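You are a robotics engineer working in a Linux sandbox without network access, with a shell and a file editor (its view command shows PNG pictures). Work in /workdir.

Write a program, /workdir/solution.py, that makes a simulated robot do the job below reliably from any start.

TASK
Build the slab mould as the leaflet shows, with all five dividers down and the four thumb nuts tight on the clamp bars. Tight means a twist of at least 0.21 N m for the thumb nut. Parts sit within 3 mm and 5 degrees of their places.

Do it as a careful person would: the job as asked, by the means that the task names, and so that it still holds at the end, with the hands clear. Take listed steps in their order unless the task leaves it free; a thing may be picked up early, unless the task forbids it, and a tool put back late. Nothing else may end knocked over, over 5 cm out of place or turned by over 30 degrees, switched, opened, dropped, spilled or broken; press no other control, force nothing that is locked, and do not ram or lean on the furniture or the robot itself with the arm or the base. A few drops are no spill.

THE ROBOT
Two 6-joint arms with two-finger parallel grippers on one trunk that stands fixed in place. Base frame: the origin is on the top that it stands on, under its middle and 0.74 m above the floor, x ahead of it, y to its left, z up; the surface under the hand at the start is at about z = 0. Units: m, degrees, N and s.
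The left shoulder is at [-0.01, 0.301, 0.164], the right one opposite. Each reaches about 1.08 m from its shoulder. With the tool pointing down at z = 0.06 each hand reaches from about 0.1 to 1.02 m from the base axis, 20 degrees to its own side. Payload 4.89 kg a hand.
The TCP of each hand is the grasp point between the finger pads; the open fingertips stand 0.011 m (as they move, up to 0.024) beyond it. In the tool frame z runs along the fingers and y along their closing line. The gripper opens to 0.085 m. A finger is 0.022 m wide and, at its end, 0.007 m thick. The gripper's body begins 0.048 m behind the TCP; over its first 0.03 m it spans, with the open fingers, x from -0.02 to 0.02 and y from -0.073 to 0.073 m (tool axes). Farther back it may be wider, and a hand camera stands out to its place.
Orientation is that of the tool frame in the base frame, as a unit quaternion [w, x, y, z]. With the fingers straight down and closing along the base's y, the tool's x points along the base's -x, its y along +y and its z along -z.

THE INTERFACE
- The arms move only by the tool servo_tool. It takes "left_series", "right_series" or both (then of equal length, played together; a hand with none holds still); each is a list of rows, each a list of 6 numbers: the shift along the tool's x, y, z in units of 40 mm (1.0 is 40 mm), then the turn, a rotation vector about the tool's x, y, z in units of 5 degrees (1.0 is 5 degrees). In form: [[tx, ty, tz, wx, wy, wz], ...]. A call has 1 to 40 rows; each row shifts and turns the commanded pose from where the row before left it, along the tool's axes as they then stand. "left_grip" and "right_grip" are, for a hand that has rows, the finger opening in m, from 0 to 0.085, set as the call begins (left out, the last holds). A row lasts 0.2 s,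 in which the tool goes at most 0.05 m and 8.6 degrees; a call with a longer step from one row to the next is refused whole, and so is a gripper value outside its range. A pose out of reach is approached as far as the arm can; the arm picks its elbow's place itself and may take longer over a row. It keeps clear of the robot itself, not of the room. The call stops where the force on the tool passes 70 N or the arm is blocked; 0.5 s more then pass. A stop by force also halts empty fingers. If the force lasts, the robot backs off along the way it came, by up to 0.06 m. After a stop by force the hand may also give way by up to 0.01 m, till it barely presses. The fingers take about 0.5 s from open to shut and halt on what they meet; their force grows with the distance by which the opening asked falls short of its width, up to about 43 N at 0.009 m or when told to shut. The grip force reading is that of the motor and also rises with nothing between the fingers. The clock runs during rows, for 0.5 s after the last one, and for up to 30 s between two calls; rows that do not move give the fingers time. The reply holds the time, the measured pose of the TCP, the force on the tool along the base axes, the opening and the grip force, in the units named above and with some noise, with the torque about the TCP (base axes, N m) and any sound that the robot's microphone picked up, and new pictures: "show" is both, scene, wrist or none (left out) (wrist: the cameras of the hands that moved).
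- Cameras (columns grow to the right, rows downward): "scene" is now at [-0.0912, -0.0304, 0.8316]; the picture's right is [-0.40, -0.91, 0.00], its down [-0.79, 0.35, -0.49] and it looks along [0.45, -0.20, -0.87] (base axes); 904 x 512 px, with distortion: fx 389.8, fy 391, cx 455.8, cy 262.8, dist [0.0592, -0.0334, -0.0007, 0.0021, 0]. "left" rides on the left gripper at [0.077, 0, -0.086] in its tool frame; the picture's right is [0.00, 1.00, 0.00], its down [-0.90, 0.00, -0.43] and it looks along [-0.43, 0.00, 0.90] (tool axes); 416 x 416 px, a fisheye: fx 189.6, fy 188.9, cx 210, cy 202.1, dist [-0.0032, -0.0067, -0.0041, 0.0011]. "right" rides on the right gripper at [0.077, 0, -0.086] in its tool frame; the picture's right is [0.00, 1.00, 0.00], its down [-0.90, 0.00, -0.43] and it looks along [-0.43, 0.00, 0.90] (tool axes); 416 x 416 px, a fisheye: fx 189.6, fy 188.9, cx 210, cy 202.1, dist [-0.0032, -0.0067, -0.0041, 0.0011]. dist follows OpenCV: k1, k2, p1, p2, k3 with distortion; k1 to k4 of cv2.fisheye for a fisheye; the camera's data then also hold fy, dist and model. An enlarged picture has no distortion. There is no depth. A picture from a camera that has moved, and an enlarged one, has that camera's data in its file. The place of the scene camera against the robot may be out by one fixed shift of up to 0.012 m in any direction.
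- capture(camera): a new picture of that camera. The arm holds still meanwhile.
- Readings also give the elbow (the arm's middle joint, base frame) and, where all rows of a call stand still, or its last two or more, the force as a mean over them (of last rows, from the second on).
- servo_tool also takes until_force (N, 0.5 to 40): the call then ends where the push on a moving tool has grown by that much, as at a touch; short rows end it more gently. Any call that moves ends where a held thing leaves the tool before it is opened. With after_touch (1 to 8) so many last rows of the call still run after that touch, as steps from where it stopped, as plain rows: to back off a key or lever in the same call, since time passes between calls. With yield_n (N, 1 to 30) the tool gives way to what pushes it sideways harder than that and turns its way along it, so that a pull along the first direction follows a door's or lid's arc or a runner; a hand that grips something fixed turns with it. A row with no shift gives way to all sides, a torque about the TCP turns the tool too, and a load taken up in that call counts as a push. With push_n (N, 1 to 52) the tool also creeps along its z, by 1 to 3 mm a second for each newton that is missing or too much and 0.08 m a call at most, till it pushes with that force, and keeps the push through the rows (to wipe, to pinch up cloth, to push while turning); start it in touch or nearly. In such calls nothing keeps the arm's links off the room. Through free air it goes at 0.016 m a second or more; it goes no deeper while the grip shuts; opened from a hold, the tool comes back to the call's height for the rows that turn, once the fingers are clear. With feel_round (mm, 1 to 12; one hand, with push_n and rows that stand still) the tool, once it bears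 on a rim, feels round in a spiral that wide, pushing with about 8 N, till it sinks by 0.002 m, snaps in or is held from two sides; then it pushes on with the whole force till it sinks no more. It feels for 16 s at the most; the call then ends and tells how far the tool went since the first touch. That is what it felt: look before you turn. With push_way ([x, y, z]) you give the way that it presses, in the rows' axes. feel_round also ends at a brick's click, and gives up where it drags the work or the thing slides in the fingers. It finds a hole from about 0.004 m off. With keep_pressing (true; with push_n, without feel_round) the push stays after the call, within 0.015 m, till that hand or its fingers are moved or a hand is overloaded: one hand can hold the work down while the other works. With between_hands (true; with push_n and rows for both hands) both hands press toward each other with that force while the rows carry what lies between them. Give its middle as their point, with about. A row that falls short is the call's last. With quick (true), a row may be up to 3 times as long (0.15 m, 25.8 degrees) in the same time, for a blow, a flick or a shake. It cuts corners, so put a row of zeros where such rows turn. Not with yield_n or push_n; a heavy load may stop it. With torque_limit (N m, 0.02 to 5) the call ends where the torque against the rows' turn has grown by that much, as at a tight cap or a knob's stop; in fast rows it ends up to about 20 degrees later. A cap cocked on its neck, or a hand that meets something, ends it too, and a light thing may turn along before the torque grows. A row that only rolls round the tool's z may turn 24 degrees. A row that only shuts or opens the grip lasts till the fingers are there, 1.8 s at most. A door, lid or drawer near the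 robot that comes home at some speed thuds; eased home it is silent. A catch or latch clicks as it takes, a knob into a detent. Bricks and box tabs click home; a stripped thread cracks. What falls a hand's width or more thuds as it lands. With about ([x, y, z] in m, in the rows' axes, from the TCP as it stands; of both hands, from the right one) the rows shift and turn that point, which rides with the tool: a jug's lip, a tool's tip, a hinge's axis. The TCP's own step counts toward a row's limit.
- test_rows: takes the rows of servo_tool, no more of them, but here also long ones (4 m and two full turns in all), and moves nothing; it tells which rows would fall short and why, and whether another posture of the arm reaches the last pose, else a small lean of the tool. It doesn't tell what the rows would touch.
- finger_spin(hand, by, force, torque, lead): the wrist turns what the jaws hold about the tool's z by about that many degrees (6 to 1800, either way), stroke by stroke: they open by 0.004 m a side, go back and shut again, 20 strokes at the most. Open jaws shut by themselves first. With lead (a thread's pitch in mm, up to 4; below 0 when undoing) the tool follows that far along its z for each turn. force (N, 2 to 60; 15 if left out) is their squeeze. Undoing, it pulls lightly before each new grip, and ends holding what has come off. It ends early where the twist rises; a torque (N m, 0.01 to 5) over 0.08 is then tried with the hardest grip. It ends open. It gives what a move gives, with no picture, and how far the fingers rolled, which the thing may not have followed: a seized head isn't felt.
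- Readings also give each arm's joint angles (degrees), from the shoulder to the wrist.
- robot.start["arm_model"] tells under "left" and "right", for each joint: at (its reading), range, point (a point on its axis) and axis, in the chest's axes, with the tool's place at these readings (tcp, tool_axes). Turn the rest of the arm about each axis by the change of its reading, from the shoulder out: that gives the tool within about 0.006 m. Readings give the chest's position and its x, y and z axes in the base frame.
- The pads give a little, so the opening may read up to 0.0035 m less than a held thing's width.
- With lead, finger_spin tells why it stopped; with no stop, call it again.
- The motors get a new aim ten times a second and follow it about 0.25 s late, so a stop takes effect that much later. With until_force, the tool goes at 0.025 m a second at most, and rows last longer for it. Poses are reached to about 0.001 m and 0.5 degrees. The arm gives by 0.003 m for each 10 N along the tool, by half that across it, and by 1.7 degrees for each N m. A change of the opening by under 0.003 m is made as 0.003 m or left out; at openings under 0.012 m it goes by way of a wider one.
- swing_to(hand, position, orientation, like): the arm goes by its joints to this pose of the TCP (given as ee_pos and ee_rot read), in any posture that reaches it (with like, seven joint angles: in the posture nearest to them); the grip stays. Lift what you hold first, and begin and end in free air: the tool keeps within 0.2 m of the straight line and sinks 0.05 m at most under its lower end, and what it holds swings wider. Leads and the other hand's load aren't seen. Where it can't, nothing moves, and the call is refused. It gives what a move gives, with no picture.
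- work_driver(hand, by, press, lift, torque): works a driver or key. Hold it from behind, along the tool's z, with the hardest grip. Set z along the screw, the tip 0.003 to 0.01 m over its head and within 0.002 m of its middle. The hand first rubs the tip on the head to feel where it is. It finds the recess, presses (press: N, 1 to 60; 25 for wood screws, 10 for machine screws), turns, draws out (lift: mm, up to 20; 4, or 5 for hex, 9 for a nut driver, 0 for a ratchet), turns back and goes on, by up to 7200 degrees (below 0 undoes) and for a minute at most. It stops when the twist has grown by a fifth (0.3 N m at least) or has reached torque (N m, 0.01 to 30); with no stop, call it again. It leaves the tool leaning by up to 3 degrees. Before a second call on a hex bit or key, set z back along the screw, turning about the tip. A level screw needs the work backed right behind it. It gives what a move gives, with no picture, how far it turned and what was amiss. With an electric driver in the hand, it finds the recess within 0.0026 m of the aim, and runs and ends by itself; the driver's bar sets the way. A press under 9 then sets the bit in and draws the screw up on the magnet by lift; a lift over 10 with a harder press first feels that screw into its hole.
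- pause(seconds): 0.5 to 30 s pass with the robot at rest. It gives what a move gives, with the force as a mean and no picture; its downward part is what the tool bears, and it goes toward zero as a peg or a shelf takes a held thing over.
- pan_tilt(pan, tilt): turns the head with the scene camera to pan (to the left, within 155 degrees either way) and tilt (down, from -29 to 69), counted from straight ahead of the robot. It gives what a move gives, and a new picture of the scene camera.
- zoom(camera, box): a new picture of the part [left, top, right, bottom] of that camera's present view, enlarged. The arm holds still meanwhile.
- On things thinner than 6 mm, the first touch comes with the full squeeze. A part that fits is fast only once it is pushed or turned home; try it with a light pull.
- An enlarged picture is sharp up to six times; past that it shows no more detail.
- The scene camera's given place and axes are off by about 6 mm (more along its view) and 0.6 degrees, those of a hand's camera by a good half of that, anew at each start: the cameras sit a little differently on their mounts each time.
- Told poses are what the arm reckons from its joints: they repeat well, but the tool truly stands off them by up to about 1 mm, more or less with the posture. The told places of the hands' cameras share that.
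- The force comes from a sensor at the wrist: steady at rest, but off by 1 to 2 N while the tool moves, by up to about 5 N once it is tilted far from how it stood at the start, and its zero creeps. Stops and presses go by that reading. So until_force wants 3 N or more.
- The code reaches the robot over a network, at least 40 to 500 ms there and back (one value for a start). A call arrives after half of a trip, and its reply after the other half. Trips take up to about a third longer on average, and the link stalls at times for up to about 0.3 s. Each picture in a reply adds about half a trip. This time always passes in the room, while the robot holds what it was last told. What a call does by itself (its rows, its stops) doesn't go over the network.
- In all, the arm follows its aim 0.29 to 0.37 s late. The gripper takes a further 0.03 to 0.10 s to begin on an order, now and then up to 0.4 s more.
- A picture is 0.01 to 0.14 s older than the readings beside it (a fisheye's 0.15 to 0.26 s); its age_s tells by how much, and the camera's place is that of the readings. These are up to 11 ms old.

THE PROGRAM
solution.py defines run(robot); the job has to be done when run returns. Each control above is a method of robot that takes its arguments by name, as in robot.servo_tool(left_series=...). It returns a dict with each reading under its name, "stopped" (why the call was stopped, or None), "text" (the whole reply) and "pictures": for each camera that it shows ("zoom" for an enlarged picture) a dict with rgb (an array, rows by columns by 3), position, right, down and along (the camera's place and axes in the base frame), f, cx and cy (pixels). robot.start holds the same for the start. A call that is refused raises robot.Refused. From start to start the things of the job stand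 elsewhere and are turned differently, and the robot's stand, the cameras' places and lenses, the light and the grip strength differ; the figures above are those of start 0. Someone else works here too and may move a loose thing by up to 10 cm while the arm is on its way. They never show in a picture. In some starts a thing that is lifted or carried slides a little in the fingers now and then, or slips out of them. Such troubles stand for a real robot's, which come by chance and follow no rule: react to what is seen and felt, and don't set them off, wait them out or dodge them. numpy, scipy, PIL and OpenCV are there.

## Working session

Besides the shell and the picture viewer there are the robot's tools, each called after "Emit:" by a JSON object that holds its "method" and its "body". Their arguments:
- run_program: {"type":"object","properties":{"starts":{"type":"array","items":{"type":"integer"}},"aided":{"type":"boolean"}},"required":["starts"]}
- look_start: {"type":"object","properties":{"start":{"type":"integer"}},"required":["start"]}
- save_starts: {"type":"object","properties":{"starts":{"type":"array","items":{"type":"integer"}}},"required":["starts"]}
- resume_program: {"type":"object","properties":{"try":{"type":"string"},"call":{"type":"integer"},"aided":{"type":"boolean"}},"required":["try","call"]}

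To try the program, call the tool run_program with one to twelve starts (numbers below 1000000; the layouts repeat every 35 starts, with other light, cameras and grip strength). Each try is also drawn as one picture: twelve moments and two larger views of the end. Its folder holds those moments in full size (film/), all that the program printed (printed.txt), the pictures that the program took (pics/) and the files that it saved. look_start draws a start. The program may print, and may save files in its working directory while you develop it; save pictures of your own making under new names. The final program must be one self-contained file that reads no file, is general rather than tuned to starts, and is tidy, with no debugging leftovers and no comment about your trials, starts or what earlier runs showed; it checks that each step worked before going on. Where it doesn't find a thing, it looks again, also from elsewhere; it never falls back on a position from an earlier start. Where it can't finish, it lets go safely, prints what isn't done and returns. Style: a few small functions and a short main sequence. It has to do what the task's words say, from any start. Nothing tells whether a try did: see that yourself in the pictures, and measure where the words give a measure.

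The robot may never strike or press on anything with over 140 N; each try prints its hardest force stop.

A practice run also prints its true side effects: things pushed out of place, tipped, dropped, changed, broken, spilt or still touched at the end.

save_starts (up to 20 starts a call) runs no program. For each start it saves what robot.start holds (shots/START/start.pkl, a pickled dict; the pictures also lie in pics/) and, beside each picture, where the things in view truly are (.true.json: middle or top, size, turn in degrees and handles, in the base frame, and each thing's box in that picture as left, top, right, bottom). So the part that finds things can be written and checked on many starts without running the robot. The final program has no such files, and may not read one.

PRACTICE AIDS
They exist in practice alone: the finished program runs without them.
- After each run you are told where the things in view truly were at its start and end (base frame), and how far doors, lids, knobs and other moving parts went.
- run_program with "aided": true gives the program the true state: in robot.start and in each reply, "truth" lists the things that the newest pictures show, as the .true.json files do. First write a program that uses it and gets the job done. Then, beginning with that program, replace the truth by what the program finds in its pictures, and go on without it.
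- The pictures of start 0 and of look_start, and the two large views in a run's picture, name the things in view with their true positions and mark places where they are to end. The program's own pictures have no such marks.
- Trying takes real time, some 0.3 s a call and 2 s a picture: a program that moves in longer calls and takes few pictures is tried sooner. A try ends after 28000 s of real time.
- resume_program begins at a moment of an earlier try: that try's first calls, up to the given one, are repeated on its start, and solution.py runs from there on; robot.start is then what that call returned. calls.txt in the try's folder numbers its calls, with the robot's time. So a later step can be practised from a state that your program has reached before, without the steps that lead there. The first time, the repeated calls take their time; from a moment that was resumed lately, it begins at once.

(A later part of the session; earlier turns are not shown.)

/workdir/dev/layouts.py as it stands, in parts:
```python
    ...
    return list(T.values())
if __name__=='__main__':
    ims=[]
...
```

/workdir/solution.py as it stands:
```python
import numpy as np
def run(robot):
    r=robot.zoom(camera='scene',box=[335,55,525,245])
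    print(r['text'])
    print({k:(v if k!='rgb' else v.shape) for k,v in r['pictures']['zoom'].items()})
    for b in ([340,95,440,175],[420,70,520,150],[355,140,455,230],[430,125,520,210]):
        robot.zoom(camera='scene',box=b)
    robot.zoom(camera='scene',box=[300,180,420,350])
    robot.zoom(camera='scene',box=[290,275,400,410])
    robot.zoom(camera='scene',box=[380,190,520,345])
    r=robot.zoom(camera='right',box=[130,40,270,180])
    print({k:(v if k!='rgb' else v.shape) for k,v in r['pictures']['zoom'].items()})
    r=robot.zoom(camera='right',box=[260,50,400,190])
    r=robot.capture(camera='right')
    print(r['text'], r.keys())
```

View /workdir/dev/layouts.png

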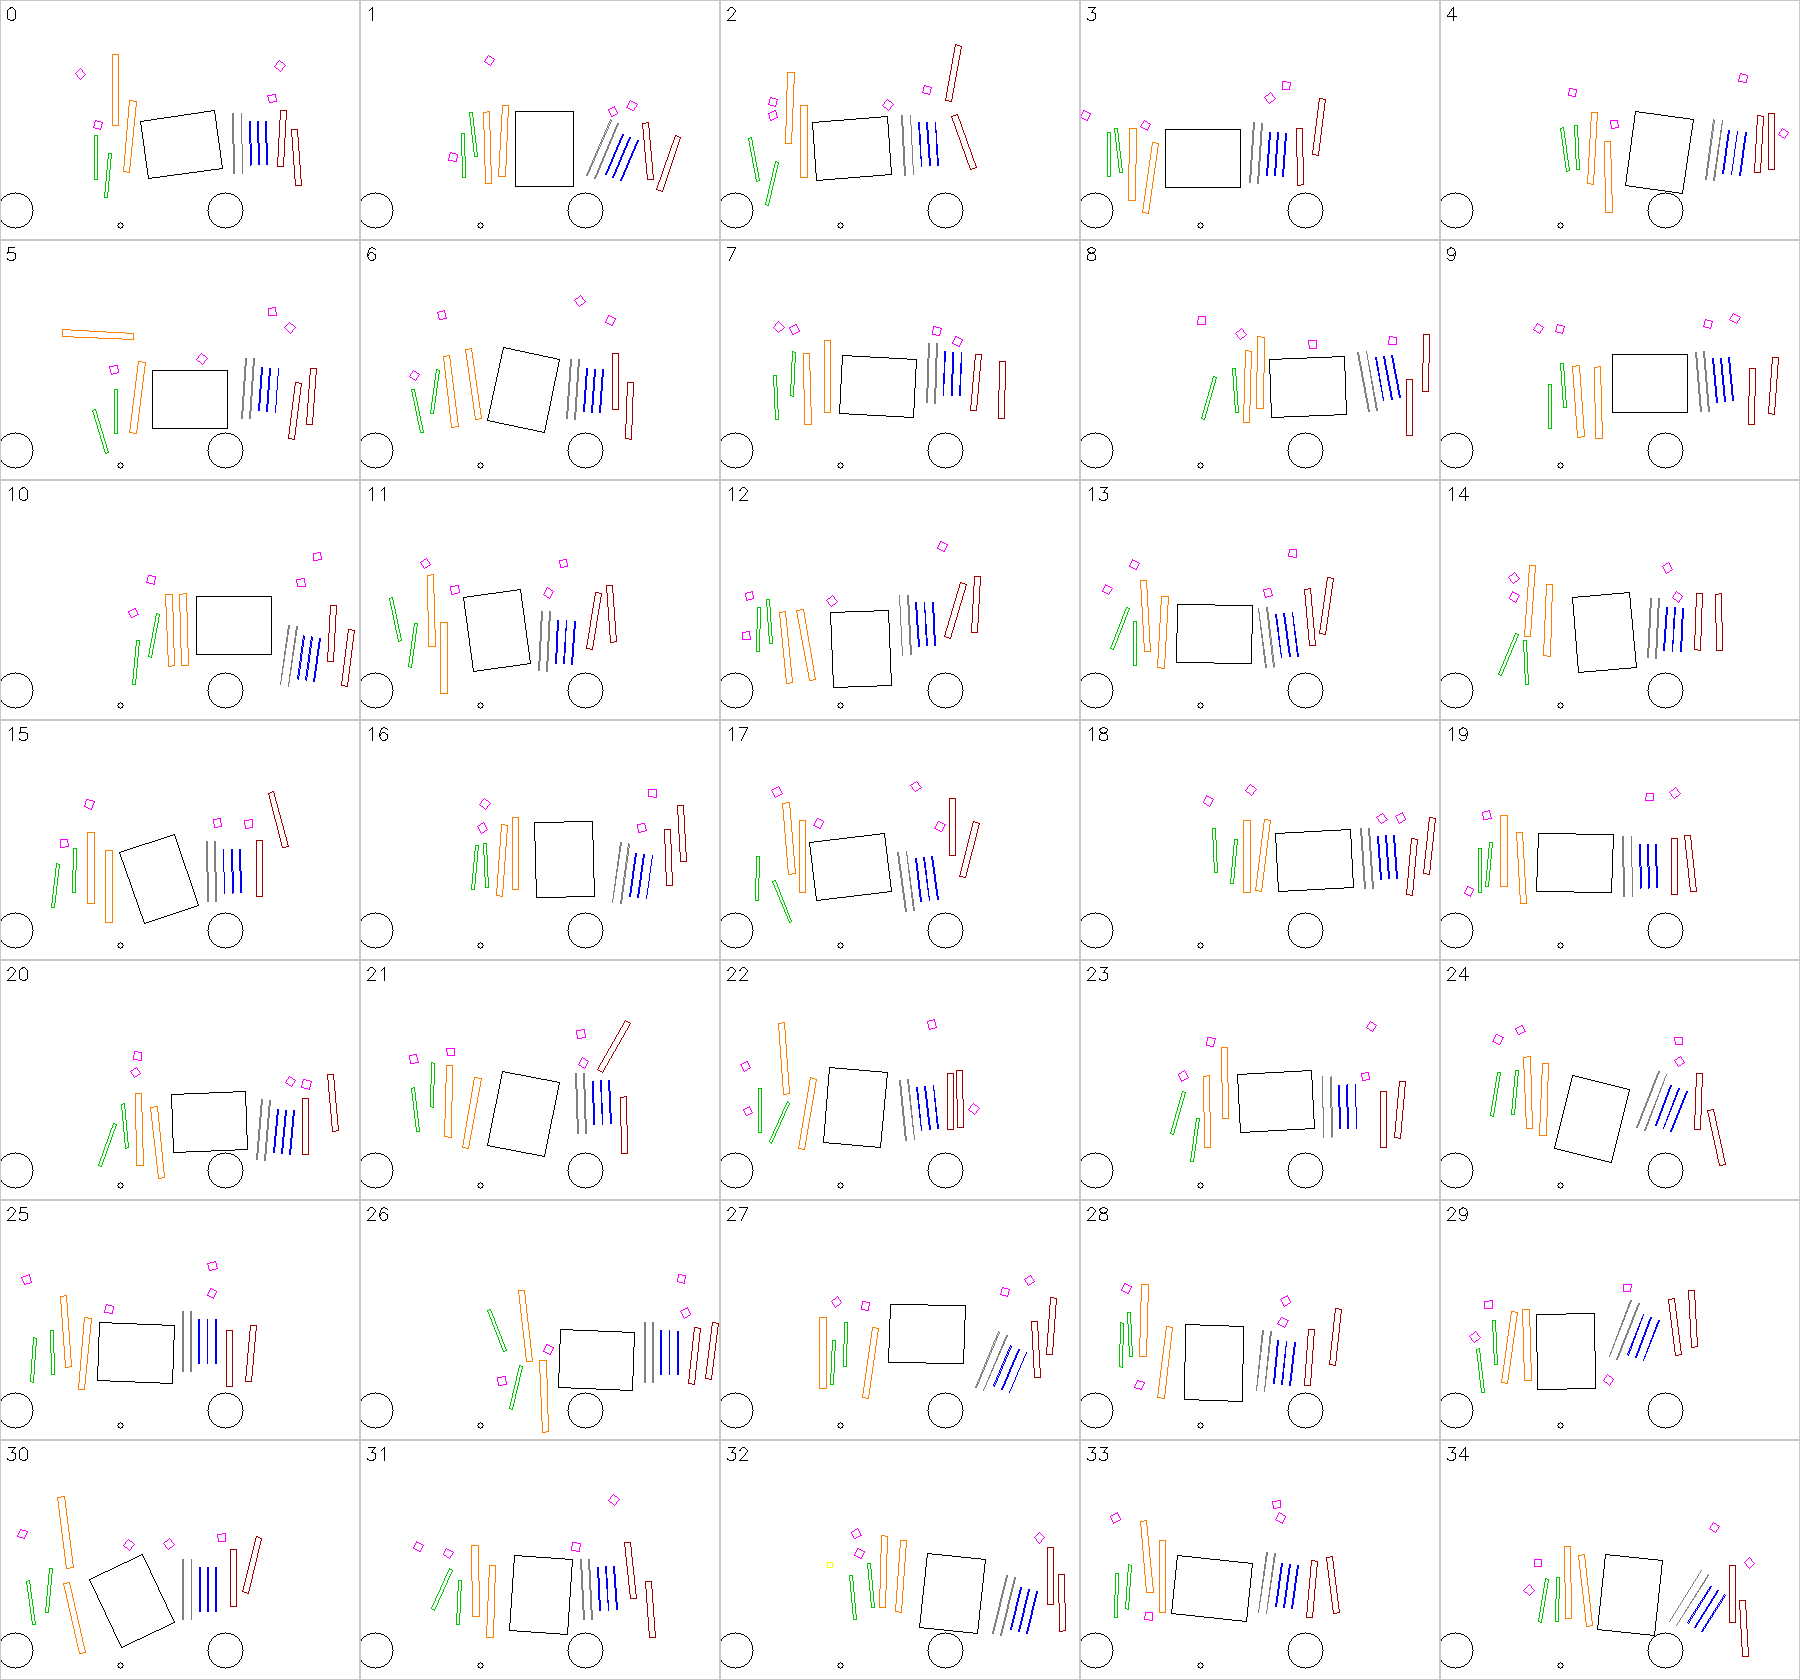

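View /workdir/runs/004_start0/film.png

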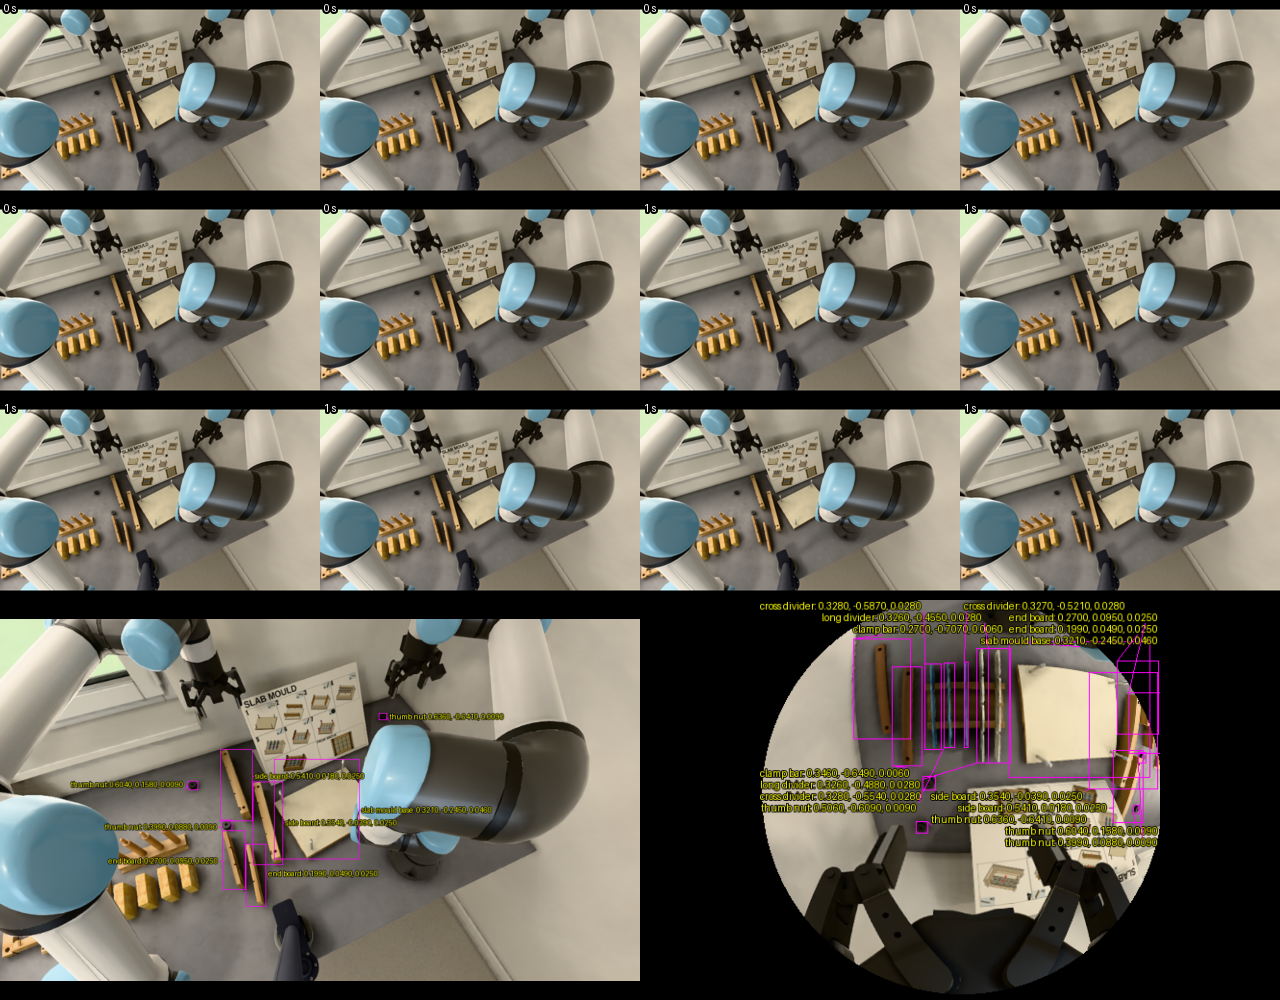

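View /workdir/runs/004_start0/pics/002_zoom.png

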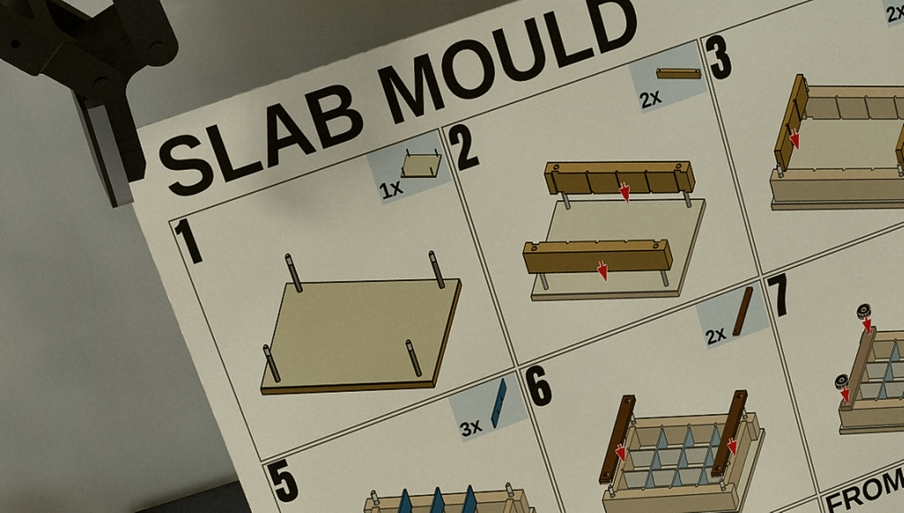

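View /workdir/runs/004_start0/pics/003_zoom.png

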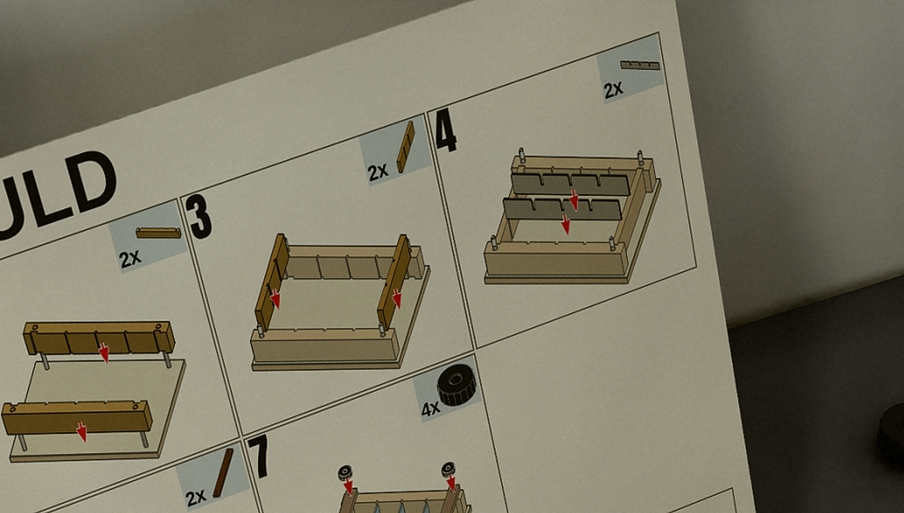

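View /workdir/runs/004_start0/pics/004_zoom.png

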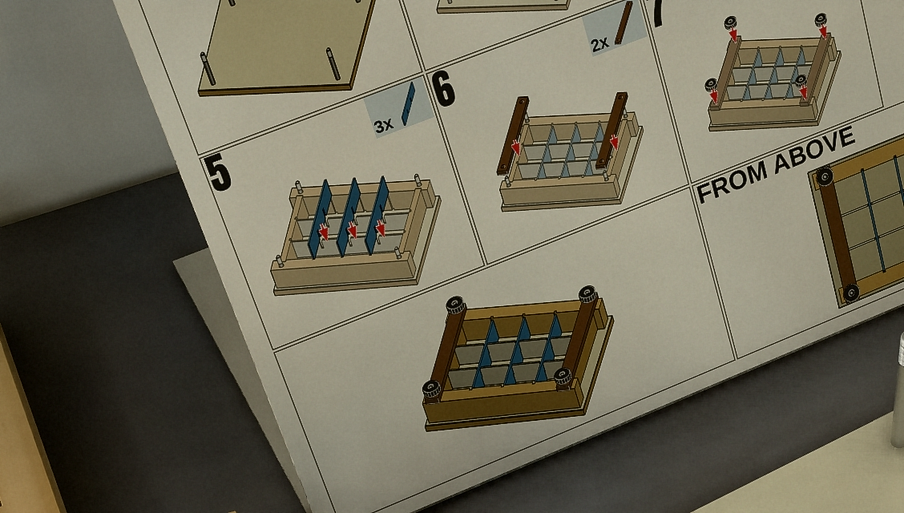

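View /workdir/runs/004_start0/pics/007_zoom.png

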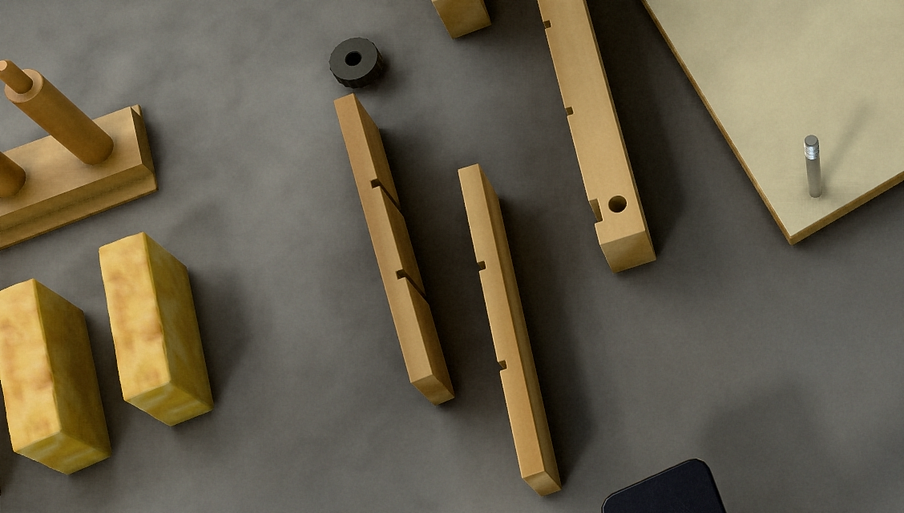

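View /workdir/runs/004_start0/pics/009_zoom.png

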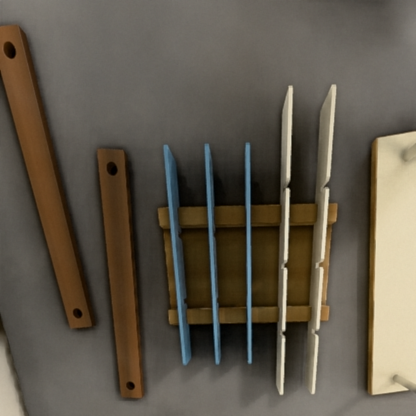

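```bash
cd /workdir; python3 -c "
import cv2,numpy as np
ims=[]
for s in range(35):
    im=cv2.resize(cv2.imread(f'shots/{s}/pics/000_scene.png'),(400,226),interpolation=cv2.INTER_AREA)
    cv2.putText(im,str(s),(5,20),0,.7,(0,0,255),2);ims.append(im)
cv2.imwrite('dev/m.jpg',np.vstack([np.hstack(ims[i*5:i*5+5]) for i in range(7)]))
"
```

```text
(no output)
```

View /workdir/dev/m.jpg

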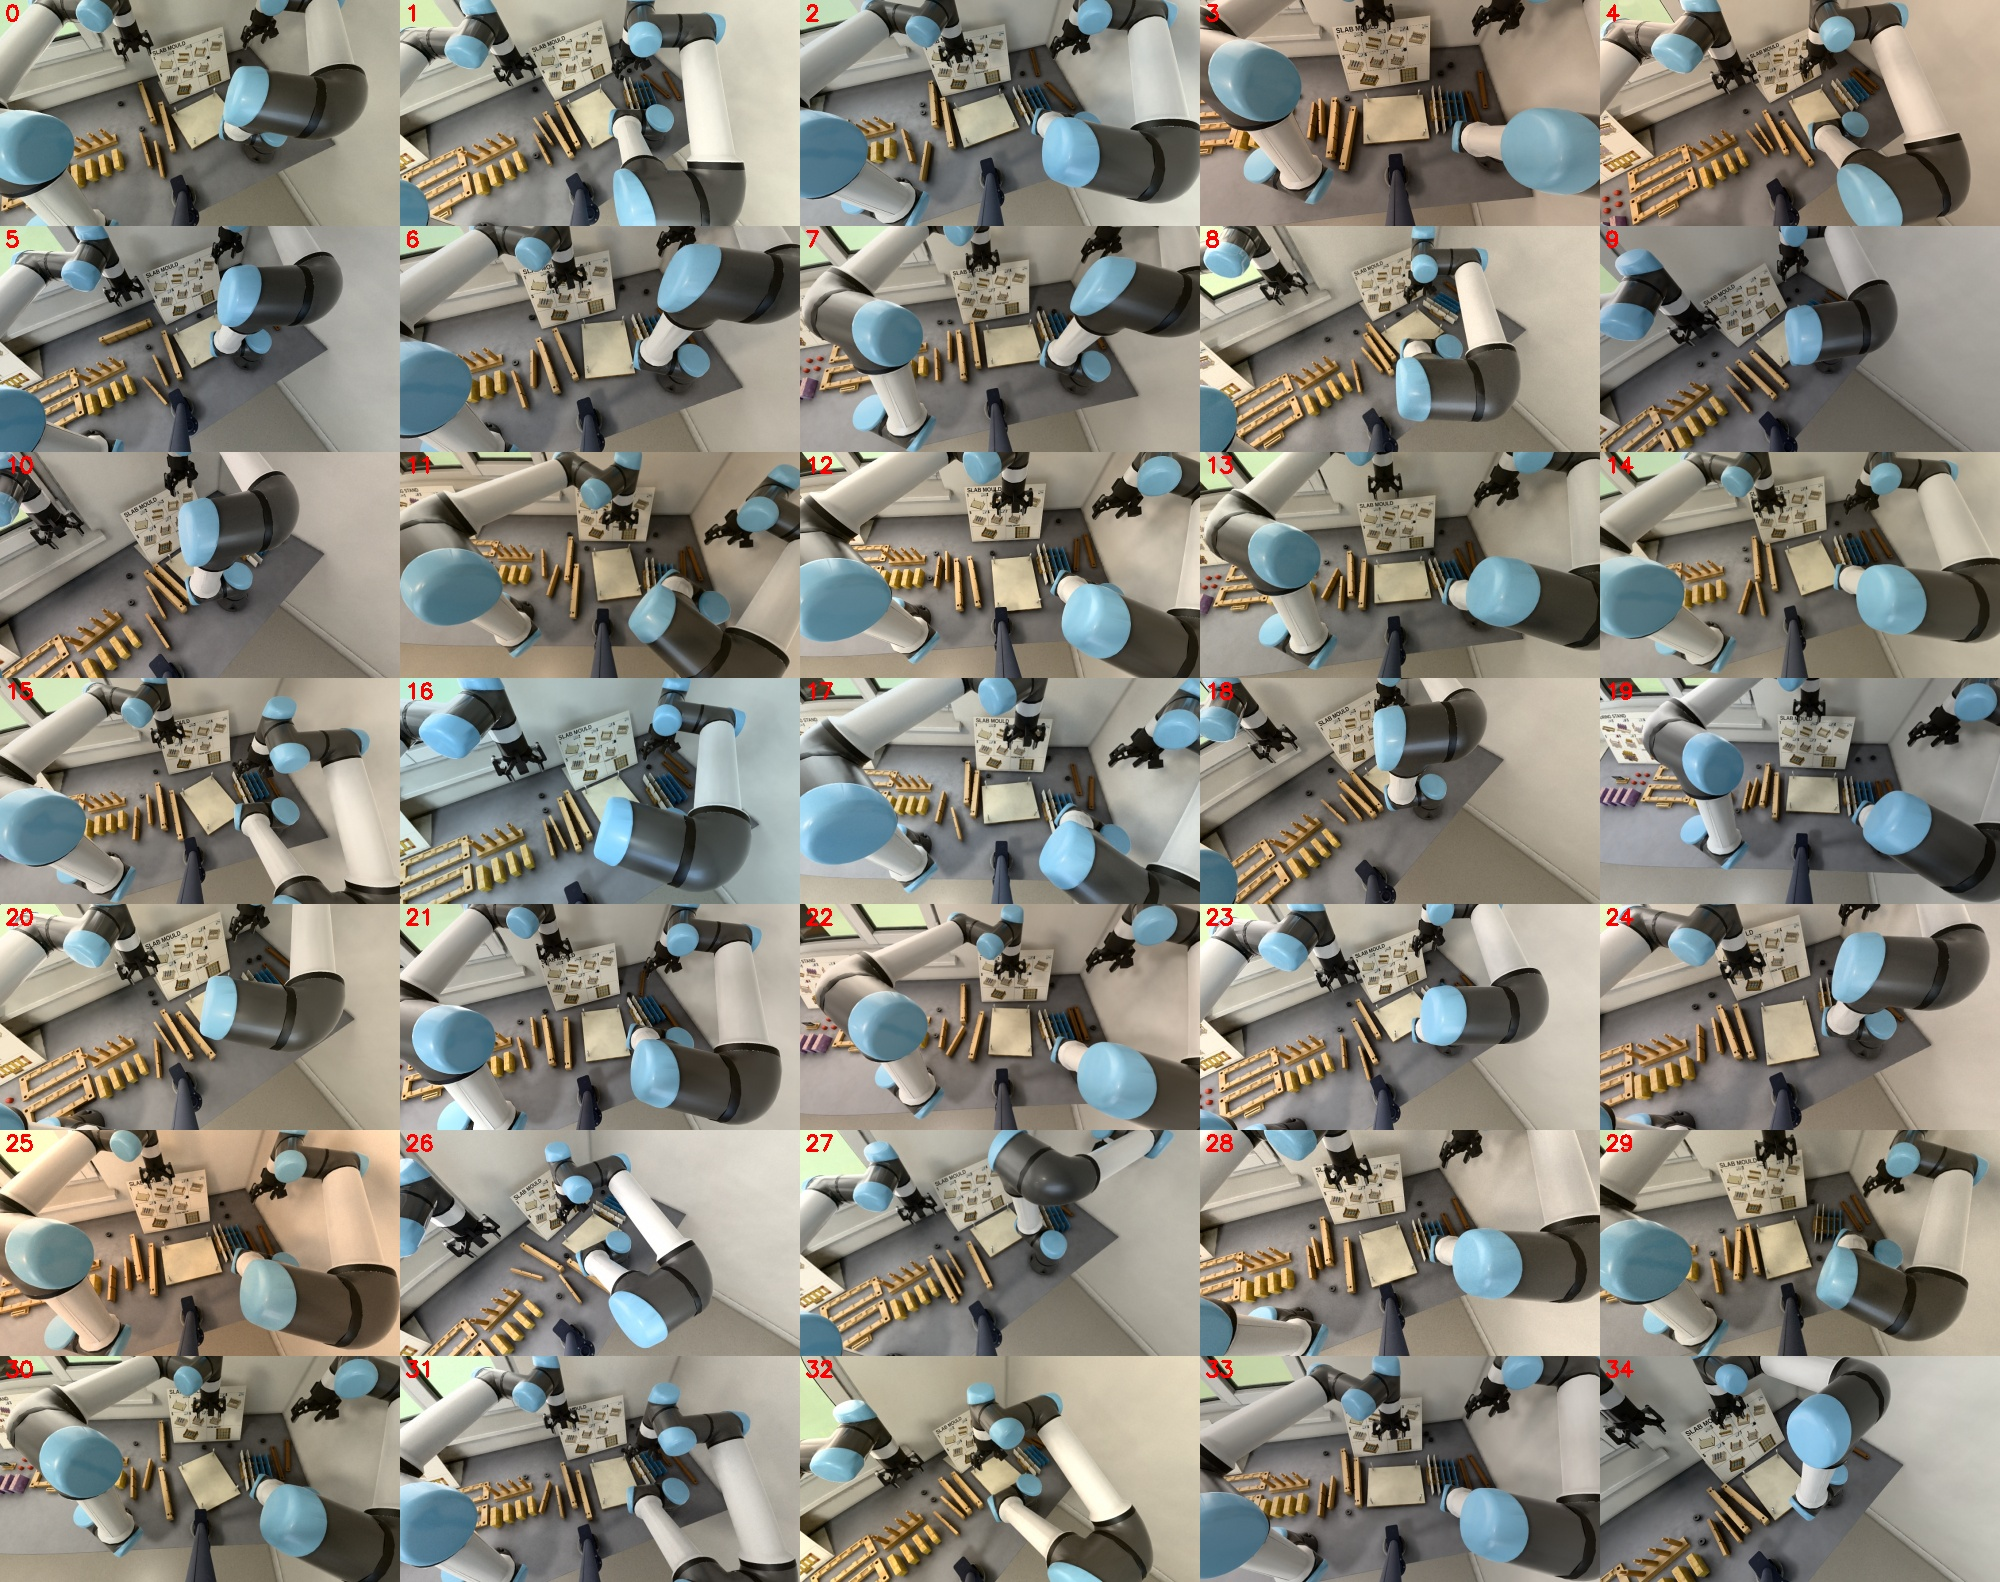

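```bash
cd /workdir; cat > dev/lib0.py <<'E'
import numpy as np, cv2, time, pickle, os
from scipy.spatial.transform import Rotation as Rot
def Rz(a): return Rot.from_euler('z',a,degrees=True).as_matrix()
DOWN=np.diag([-1.,1,-1])
def down(yaw,pitch=0): return Rz(yaw)@DOWN@Rot.from_euler('y',pitch,degrees=True).as_matrix()
LOG=[]
class Arm:
    def __init__(s,robot,side,st):
        s.robot,s.side,s.st=robot,side,st
    def note(s,r):
        if s.side+'_ee_pos' in r: s.st.update(r)
        return r
    @property
    def pos(s): return np.array(s.st[s.side+'_ee_pos'],float)
    @property
    def rot(s): return Rot.from_quat(s.st[s.side+'_ee_rot'],scalar_first=True).as_matrix()
    def rows(s,p,R,step=.04,turn=8):
        p0,R0=s.pos,s.rot
        w=Rot.from_matrix(R0.T@R).as_rotvec()
        n=int(max(1,np.ceil(np.linalg.norm(p-p0)/step),np.ceil(np.degrees(np.linalg.norm(w))/turn)))
        out=[]
        for i in range(n):
            Ri=R0@Rot.from_rotvec(w*i/n).as_matrix()
            out.append([*map(float,Ri.T@(p-p0)/n/.04),*map(float,np.degrees(w)/n/5)])
        return out
    def servo(s,rows,grip=None,**k):
        a={s.side+'_series':rows}
        if grip is not None:a[s.side+'_grip']=grip
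        return s.note(s.robot.servo_tool(**a,**k))
    def move(s,p,R=None,step=.04,**k):
        R=s.rot if R is None else R
        r=s.servo(s.rows(np.array(p,float),R,step),**k)
        print(s.side,'move',np.round(p,4),'err',np.round((s.pos-p)*1e3,1),np.round(Rot.from_matrix(s.rot@R.T).as_rotvec(degrees=True),2),r['stopped'],s.st[s.side+'_wrist_force'],s.st[s.side+'_moment'],s.st[s.side+'_gripper_width'],s.st['time_s'])
        return r
    def pic(s,box=None):
        r=s.robot.capture(camera=s.side) if box is None else s.robot.zoom(camera=s.side,box=[int(b) for b in box])
        p=list(r['pictures'].values())[0]
        LOG.append(dict(pic=p,side=s.side,pos=s.pos,rot=s.rot,truth=r.get('truth'),box=box,joints=s.st[s.side+'_joint angles']))
        return p
    def cam_at(s,c,yaw,pitch=25.5):
        R=down(yaw,pitch); return s.move(np.array(c)-R@[.077,0,-.086],R)
    def zoom_at(s,P,half=35):
        q=s.rot.T@(np.array(P)-s.pos)-[.077,0,-.086]
        c=np.array([[0,1,0],[-.903,0,-.43],[-.43,0,.903]])@q
        th=np.arctan2(np.hypot(c[0],c[1]),c[2]);k=s.robot.start['pictures'][s.side]
        u=np.array([k['cx'],k['cy']])+k['f']*th*c[:2]/max(1e-9,np.hypot(c[0],c[1]))
        u=np.clip(u,half,416-half)
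        return s.pic([u[0]-half,u[1]-half,u[0]+half,u[1]+half])
def arms(robot):
    st=dict(robot.start); return Arm(robot,'left',st),Arm(robot,'right',st)
def things(robot,name):
    T=robot.start['truth']
    if isinstance(T,dict): T=T['things']
    return [t for t in T if t['name']==name]
def at(t,x,y,z):
    p=np.array(t['centre'])+Rz(t['yaw'])@[x,y,0];p[2]=z;return p
E
cat dev/lib0.py > solution.py; cat >> solution.py <<'E'
def run(robot):
    print(os.getcwd(), os.listdir('.'), type(robot.start['truth']), str(robot.start['truth'])[:600])
    L,R=arms(robot)
    t0=time.time()
    sb=things(robot,'side board')[0]; eb=things(robot,'end board')[1]; b=things(robot,'slab mould base')[0]
    L.cam_at(at(sb,0,0,.25),sb['yaw']); L.pic(); L.pic([60,52,360,352])
    for x in(-.125,-.06,0,.06,.125): L.zoom_at(at(sb,x,0,.05))
    print(time.time()-t0)
    L.cam_at(at(sb,.125,0,.19),sb['yaw']);L.zoom_at(at(sb,.125,0,.05))
    L.cam_at(at(eb,0,0,.2),0); L.pic([90,82,330,322]);
    for x in(-.08,-.03,.03,.08): L.zoom_at(at(eb,x,0,.05))
    n=things(robot,'thumb nut')[1]
    L.zoom_at(at(n,0,0,.01))
    L.cam_at(at(n,0,0,.2),0);L.zoom_at(at(n,0,0,.01))
    print(L.st['text'])
    L.move([.35,.25,.3],down(0))
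    R.cam_at(at(b,0,0,.33),0);R.pic();R.pic([60,52,360,352])
    for x in(-.125,.125):
        for y in(-.095,.095): R.zoom_at(at(b,x,y,.06))
    ld=things(robot,'long divider')[0];cd=things(robot,'cross divider')[2];cb=things(robot,'clamp bar')[0]
    R.cam_at([.33,-.27,.22],-90,-10);R.pic([60,52,360,352])
    for x in(-.11,-.06,0):R.zoom_at(at(ld,x,0,.03))
    R.zoom_at(at(b,.125,.095,.08))
    R.cam_at(at(cb,0,0,.25),0);R.pic([60,52,360,352])
    for x in(-.1,.1):R.zoom_at(at(cb,x,0,.012))
    R.cam_at([.33,-.72,.18],0);
    for x in(-.07,-.03,.03,.07):R.zoom_at(at(cd,x,0,.03))
    print(time.time()-t0)
    pickle.dump(LOG,open('log.pkl','wb'))
E
```

```text
(no output)
```

Emit:
{"method": "run_program", "body": {"starts": [0], "aided": true}}

```text
start 0: the program ran to its end; ended at 22 s after 42 calls; force stops 0; side effects: none; picture: runs/005_start0/film.png
truly, at the start (base frame, m): slab mould base middle [0.321, -0.245, 0.046], turned -82.0 degrees; side board middle [0.354, -0.039, 0.025], turned -5.0 degrees; end board middle [0.199, 0.049, 0.025], turned -5.0 degrees; clamp bar middle [0.346, -0.649, 0.006], turned -3.0 degrees; side board middle [0.541, 0.018, 0.025], turned 0.0 degrees; end board middle [0.27, 0.095, 0.025], turned 180.0 degrees; clamp bar middle [0.27, -0.707, 0.006], turned -176.0 degrees; long divider middle [0.326, -0.455, 0.028], turned 1.0 degrees; long divider middle [0.326, -0.488, 0.028], turned 1.0 degrees; cross divider middle [0.327, -0.521, 0.028], turned 1.0 degrees; cross divider middle [0.328, -0.554, 0.028], turned 1.0 degrees; cross divider middle [0.328, -0.587, 0.028], turned 1.0 degrees; thumb nut middle [0.604, 0.158, 0.009], turned 44.0 degrees; thumb nut middle [0.399, 0.088, 0.009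], turned -107.0 degrees; thumb nut middle [0.506, -0.609, 0.009], turned -79.0 degrees; thumb nut middle [0.636, -0.641, 0.009], turned -128.0 degrees
truly, at the end (base frame, m): slab mould base middle [0.321, -0.245, 0.046], turned -82.0 degrees; side board middle [0.354, -0.039, 0.025], turned -5.0 degrees; end board middle [0.199, 0.049, 0.025], turned -5.0 degrees; clamp bar middle [0.346, -0.649, 0.006], turned -3.0 degrees; side board middle [0.541, 0.018, 0.025], turned 0.0 degrees; end board middle [0.27, 0.095, 0.025], turned 180.0 degrees; clamp bar middle [0.27, -0.707, 0.006], turned -176.0 degrees; long divider middle [0.326, -0.455, 0.028], turned 1.0 degrees; long divider middle [0.326, -0.488, 0.028], turned 1.0 degrees; cross divider middle [0.327, -0.521, 0.028], turned 1.0 degrees; cross divider middle [0.328, -0.554, 0.028], turned 1.0 degrees; cross divider middle [0.328, -0.587, 0.028], turned 1.0 degrees; thumb nut middle [0.604, 0.158, 0.009], turned 44.0 degrees; thumb nut middle [0.399, 0.088, 0.009], turned -107.0 degrees; thumb nut middle [0.506, -0.609, 0.009], turned -79.0 degrees; thumb nut middle [0.636, -0.641, 0.009], turned -128.0 degrees
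'foot_top_z': [0.0, 0.092]}, {'name': 'side board', 'centre': [0.354, -0.039, 0.025], 'size': [0.286, 0.026, 0.05], 'yaw': -5.0, 'tilt': 0, 'foot_top_z': [0.0, 0.05]}, {'name': 'end board', 'centre': [0.199, 0.049, 0.025], 'size': [0.176, 0.012, 0.05], 'yaw': -5.0, 'tilt': 0, 'foot_top_z': [0.0, 0.05]}, {'name': 'clamp bar', 'centre': [0.346, -0.649, 0.006], 'size': [0.226, 0.024, 0.012], 'yaw': -3.0, 'tilt': 0, 'foot_top_z': [0.0, 0.012]}, {'name': 'side board', 'centre': [0.54
left move [ 0.3864 -0.0418  0.1392] err [-0.6 -0.4  0.1] [-0.17 -0.06  0.1 ] None [0.3, 0.7, 0.5] [-0.1, -0.01, 0.04] 0.0852 2.1
4.460115909576416
left move [ 0.5109 -0.0527  0.0792] err [ 0.8  0.6 -1.3] [ 0.39  0.05 -0.03] None [-1.1, 0.6, 0.9] [-0.08, -0.22, 0.01] 0.0852 4.2
left move [0.3025 0.095  0.0892] err [-0.4  0.5  0.2] [-0.41  0.15 -0.26] None [-0.9, -0.1, 0.4] [0.05, -0.18, -0.03] 0.0852 6.4
left move [0.4315 0.088  0.0892] err [0.2 0.3 0.1] [0.14 0.04 0.09] None [-1.2, 0.2, 0.0] [-0.01, -0.15, -0.03] 0.0852 8.4
time_s: 8.4
left_ee_pos: [0.4317, 0.0883, 0.0893]
left_ee_rot: [-0.221, -0.001, 0.975, 0.001]
left_wrist_force: [-1.2, 0.2, 0.0]
left_moment: [-0.01, -0.15, -0.03]
left_gripper_width: 0.0852
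left_finger_force: 0.1
left_joint angles: [21.5, 20.0, 0.0, 103.2, 99.2, 80.9, 19.8]
left_elbow: [0.193, 0.3599, 0.563]
right_ee_pos: [0.4226, -0.5255, 0.3278]
right_ee_rot: [0.0, -0.001, 1.0, -0.001]
right_wrist_force: [0.3, 0.2, -0.2]
right_moment: [-0.02, 0.06, -0.01]
right_gripper_width: 0.0852
right_finger_force: 0.0
right_joint angles: [-37.0, -19.1, 0.0, 108.5, 89.5, 90.1, -37.0]
right_elbow: [-0.0471, -0.331, 0.5659]
left joints allow a turn about the tool's z of: [190.0, -150.0]
chest position: [-0.0002, -0.0, 0.164]
chest axes: [[1.0, -0.0001, 0.0], [0.0001, 1.0, 0.0], [0.0, 0.0, 1.0]]
head pan, tilt: [-23.8, 60.3]
left move [0.35 0.25 0.3 ] err [-1.2 -1.1 -0.2] [-0.11 -0.46  0.11] None [0.5, 0.7, -0.3] [-0.08, 0.09, 0.0] 0.0852 10.6
right move [ 0.3535 -0.245   0.2192] err [-0.6  0.1 -0.2] [-0.34  0.04  0.08] None [0.9, 0.2, 0.1] [0.03, 0.11, 0.05] 0.0852 12.8
right move [ 0.33   -0.3608  0.1487] err [ 0.4  0.6 -0.3] [ 0.34 -0.1  -0.24] None [0.1, -0.3, 0.0] [0.05, 0.0, -0.01] 0.0852 16.5
right move [ 0.3785 -0.649   0.1392] err [ 0.7 -0.2 -0.7] [-0.04  0.04  0.36] None [0.2, 0.4, 1.0] [0.05, -0.02, 0.05] 0.0852 20.1
right move [ 0.3625 -0.72    0.0692] err [-0.8  0.5  0.8] [ 0.1   0.38 -0.61] None [0.4, 0.2, 0.9] [0.02, 0.02, 0.05] 0.0852 21.9
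24.570674657821655
```

```bash
cd /workdir; ls . runs runs/005*
```

```text
.:
dev
pics
runs
shots
solution.py
start0

runs:
002_start1
004_start0
005_start0

runs/005_start0:
calls.txt
film
film.png
log.pkl
pics
printed.txt
solution.py
```

```bash
cd /workdir; head -c 400 runs/005_start0/printed.txt; cat > dev/mont.py <<'E'
import sys,pickle,cv2,numpy as np
def mont(ims,cols=4,size=416,out='/workdir/dev/m.jpg',labels=None):
    T=[]
    for i,im in enumerate(ims):
        s=size/max(im.shape[:2]); im=cv2.resize(im,None,fx=s,fy=s,interpolation=cv2.INTER_AREA if s<1 else cv2.INTER_CUBIC) if abs(s-1)>1e-6 else im.copy()
        if im.ndim==2: im=np.dstack([im]*3)
        c=np.zeros((size,size,3),np.uint8);c[:im.shape[0],:im.shape[1]]=im[:size,:size]
        cv2.putText(c,str(labels[i] if labels is not None else i),(3,16),0,.5,(255,0,0),2);T.append(c)
    while len(T)%cols:T.append(np.zeros_like(T[0]))
    cv2.imwrite(out,np.vstack([np.hstack(T[i:i+cols]) for i in range(0,len(T),cols)])[...,::-1],[cv2.IMWRITE_JPEG_QUALITY,92])
if __name__=='__main__':
    import glob
    run=glob.glob(f'/workdir/runs/{sys.argv[1]}*')[0]
    idx=eval(sys.argv[2]); cols=int(sys.argv[3]) if len(sys.argv)>3 else 4; size=int(sys.argv[4]) if len(sys.argv)>4 else 416
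    idx=[i for i in idx if glob.glob(f'{run}/pics/{i:03d}_*.png')]
    mont([cv2.imread(glob.glob(f'{run}/pics/{i:03d}_*.png')[0])[...,::-1] for i in idx],cols,size,labels=list(idx))
E
python3 -c "
import pickle
from dev.mont import *
L=pickle.load(open('runs/005_start0/log.pkl','rb'))
mont([l['pic']['rgb'] for l in L[:16]]);mont([l['pic']['rgb'] for l in L[16:32]],out='dev/m2.jpg',labels=range(16,32))
for l in L[:8]: print(l['box'],{k:v for k,v in l['pic'].items() if k!='rgb'})
"; ls runs/005_start0/pics | wc -l
```

```text
/workdir/runs/005_start0 ['.link', 'solution.py', 'printed.txt', 'pics'] <class 'list'> [{'name': 'slab mould base', 'centre': [0.321, -0.245, 0.046], 'size': [0.3, 0.232, 0.092], 'yaw': -82.0, 'tilt': 0, 'foot_top_z': [0.0, 0.092]}, {'name': 'side board', 'centre': [0.354, -0.039, 0.025], 'size': [0.286, 0.026, 0.05], 'yaw': -5.0, 'tilt': 0, 'foot_top_z': [0.0, 0.05]}, {'name': 'end board', 'centNone {'position': array([ 0.3527, -0.0381,  0.2498]), 'right': array([ 0.0873,  0.9961, -0.0036]), 'down': array([ 0.9962, -0.0873,  0.0011]), 'along': array([ 9.0e-04, -3.6e-03, -1.0e+00]), 'f': 189.6, 'cx': 210.0, 'cy': 202.1, 'fy': 188.9, 'dist': array([-0.0032, -0.0067, -0.0041,  0.0011]), 'model': 'fisheye', 'age_s': 0.174}
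[60, 52, 360, 352] {'position': array([ 0.3528, -0.0381,  0.2499]), 'right': array([ 0.0872,  0.9962, -0.0037]), 'down': array([ 9.962e-01, -8.720e-02,  9.000e-04]), 'along': array([ 7.0e-04, -3.8e-03, -1.0e+00]), 'f': 97.0, 'cx': 207.8, 'cy': 207.8, 'age_s': 0.175}
[np.float64(175.812520710215), np.float64(61.52435840075049), np.float64(245.812520710215), np.float64(131.5243584007505)] {'position': array([ 0.3528, -0.0381,  0.2499]), 'right': array([ 0.0872,  0.9962, -0.0038]), 'down': array([ 9.962e-01, -8.710e-02,  8.000e-04]), 'along': array([ 6.0e-04, -3.8e-03, -1.0e+00]), 'f': 753.4, 'cx': 207.8, 'cy': 713.7, 'age_s': 0.188}
[np.float64(175.774071885742), np.float64(112.29499437118173), np.float64(245.774071885742), np.float64(182.29499437118173)] {'position': array([ 0.3529, -0.0381,  0.2499]), 'right': array([ 0.0871,  0.9962, -0.0038]), 'down': array([ 9.962e-01, -8.710e-02,  8.000e-04]), 'along': array([ 5.0e-04, -3.8e-03, -1.0e+00]), 'f': 996.4, 'cx': 207.8, 'cy': 522.0, 'age_s': 0.165}
[np.float64(175.69300520008295), np.float64(167.59951869466354), np.float64(245.69300520008295), np.float64(237.59951869466354)] {'position': array([ 0.3529, -0.0381,  0.2499]), 'right': array([ 0.0871,  0.9962, -0.0038]), 'down': array([ 9.962e-01, -8.710e-02,  8.000e-04]), 'along': array([ 5.0e-04, -3.8e-03, -1.0e+00]), 'f': 1096.7, 'cx': 207.8, 'cy': 208.5, 'age_s': 0.155}
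[np.float64(175.5726178698973), np.float64(222.79984929429963), np.float64(245.5726178698973), np.float64(292.79984929429963)] {'position': array([ 0.3529, -0.038 ,  0.2499]), 'right': array([ 0.087 ,  0.9962, -0.0038]), 'down': array([ 9.962e-01, -8.700e-02,  8.000e-04]), 'along': array([ 6.0e-04, -3.8e-03, -1.0e+00]), 'f': 998.0, 'cx': 207.8, 'cy': -105.9, 'age_s': 0.156}
[np.float64(175.42672662746918), np.float64(273.32016711419203), np.float64(245.42672662746918), np.float64(343.32016711419203)] {'position': array([ 0.3529, -0.038 ,  0.2499]), 'right': array([ 0.087 ,  0.9962, -0.0038]), 'down': array([ 9.962e-01, -8.700e-02,  9.000e-04]), 'along': array([ 6.0e-04, -3.8e-03, -1.0e+00]), 'f': 754.3, 'cx': 207.8, 'cy': -297.4, 'age_s': 0.156}
[np.float64(173.77249046082704), np.float64(166.23055883514223), np.float64(243.77249046082704), np.float64(236.23055883514223)] {'position': array([ 0.4786, -0.0491,  0.1887]), 'right': array([0.088 , 0.9961, 0.006 ]), 'down': array([ 0.9961, -0.088 , -0.0024]), 'along': array([-0.0019,  0.0062, -1.    ]), 'f': 1094.8, 'cx': 219.9, 'cy': 214.8, 'age_s': 0.163}
72
```

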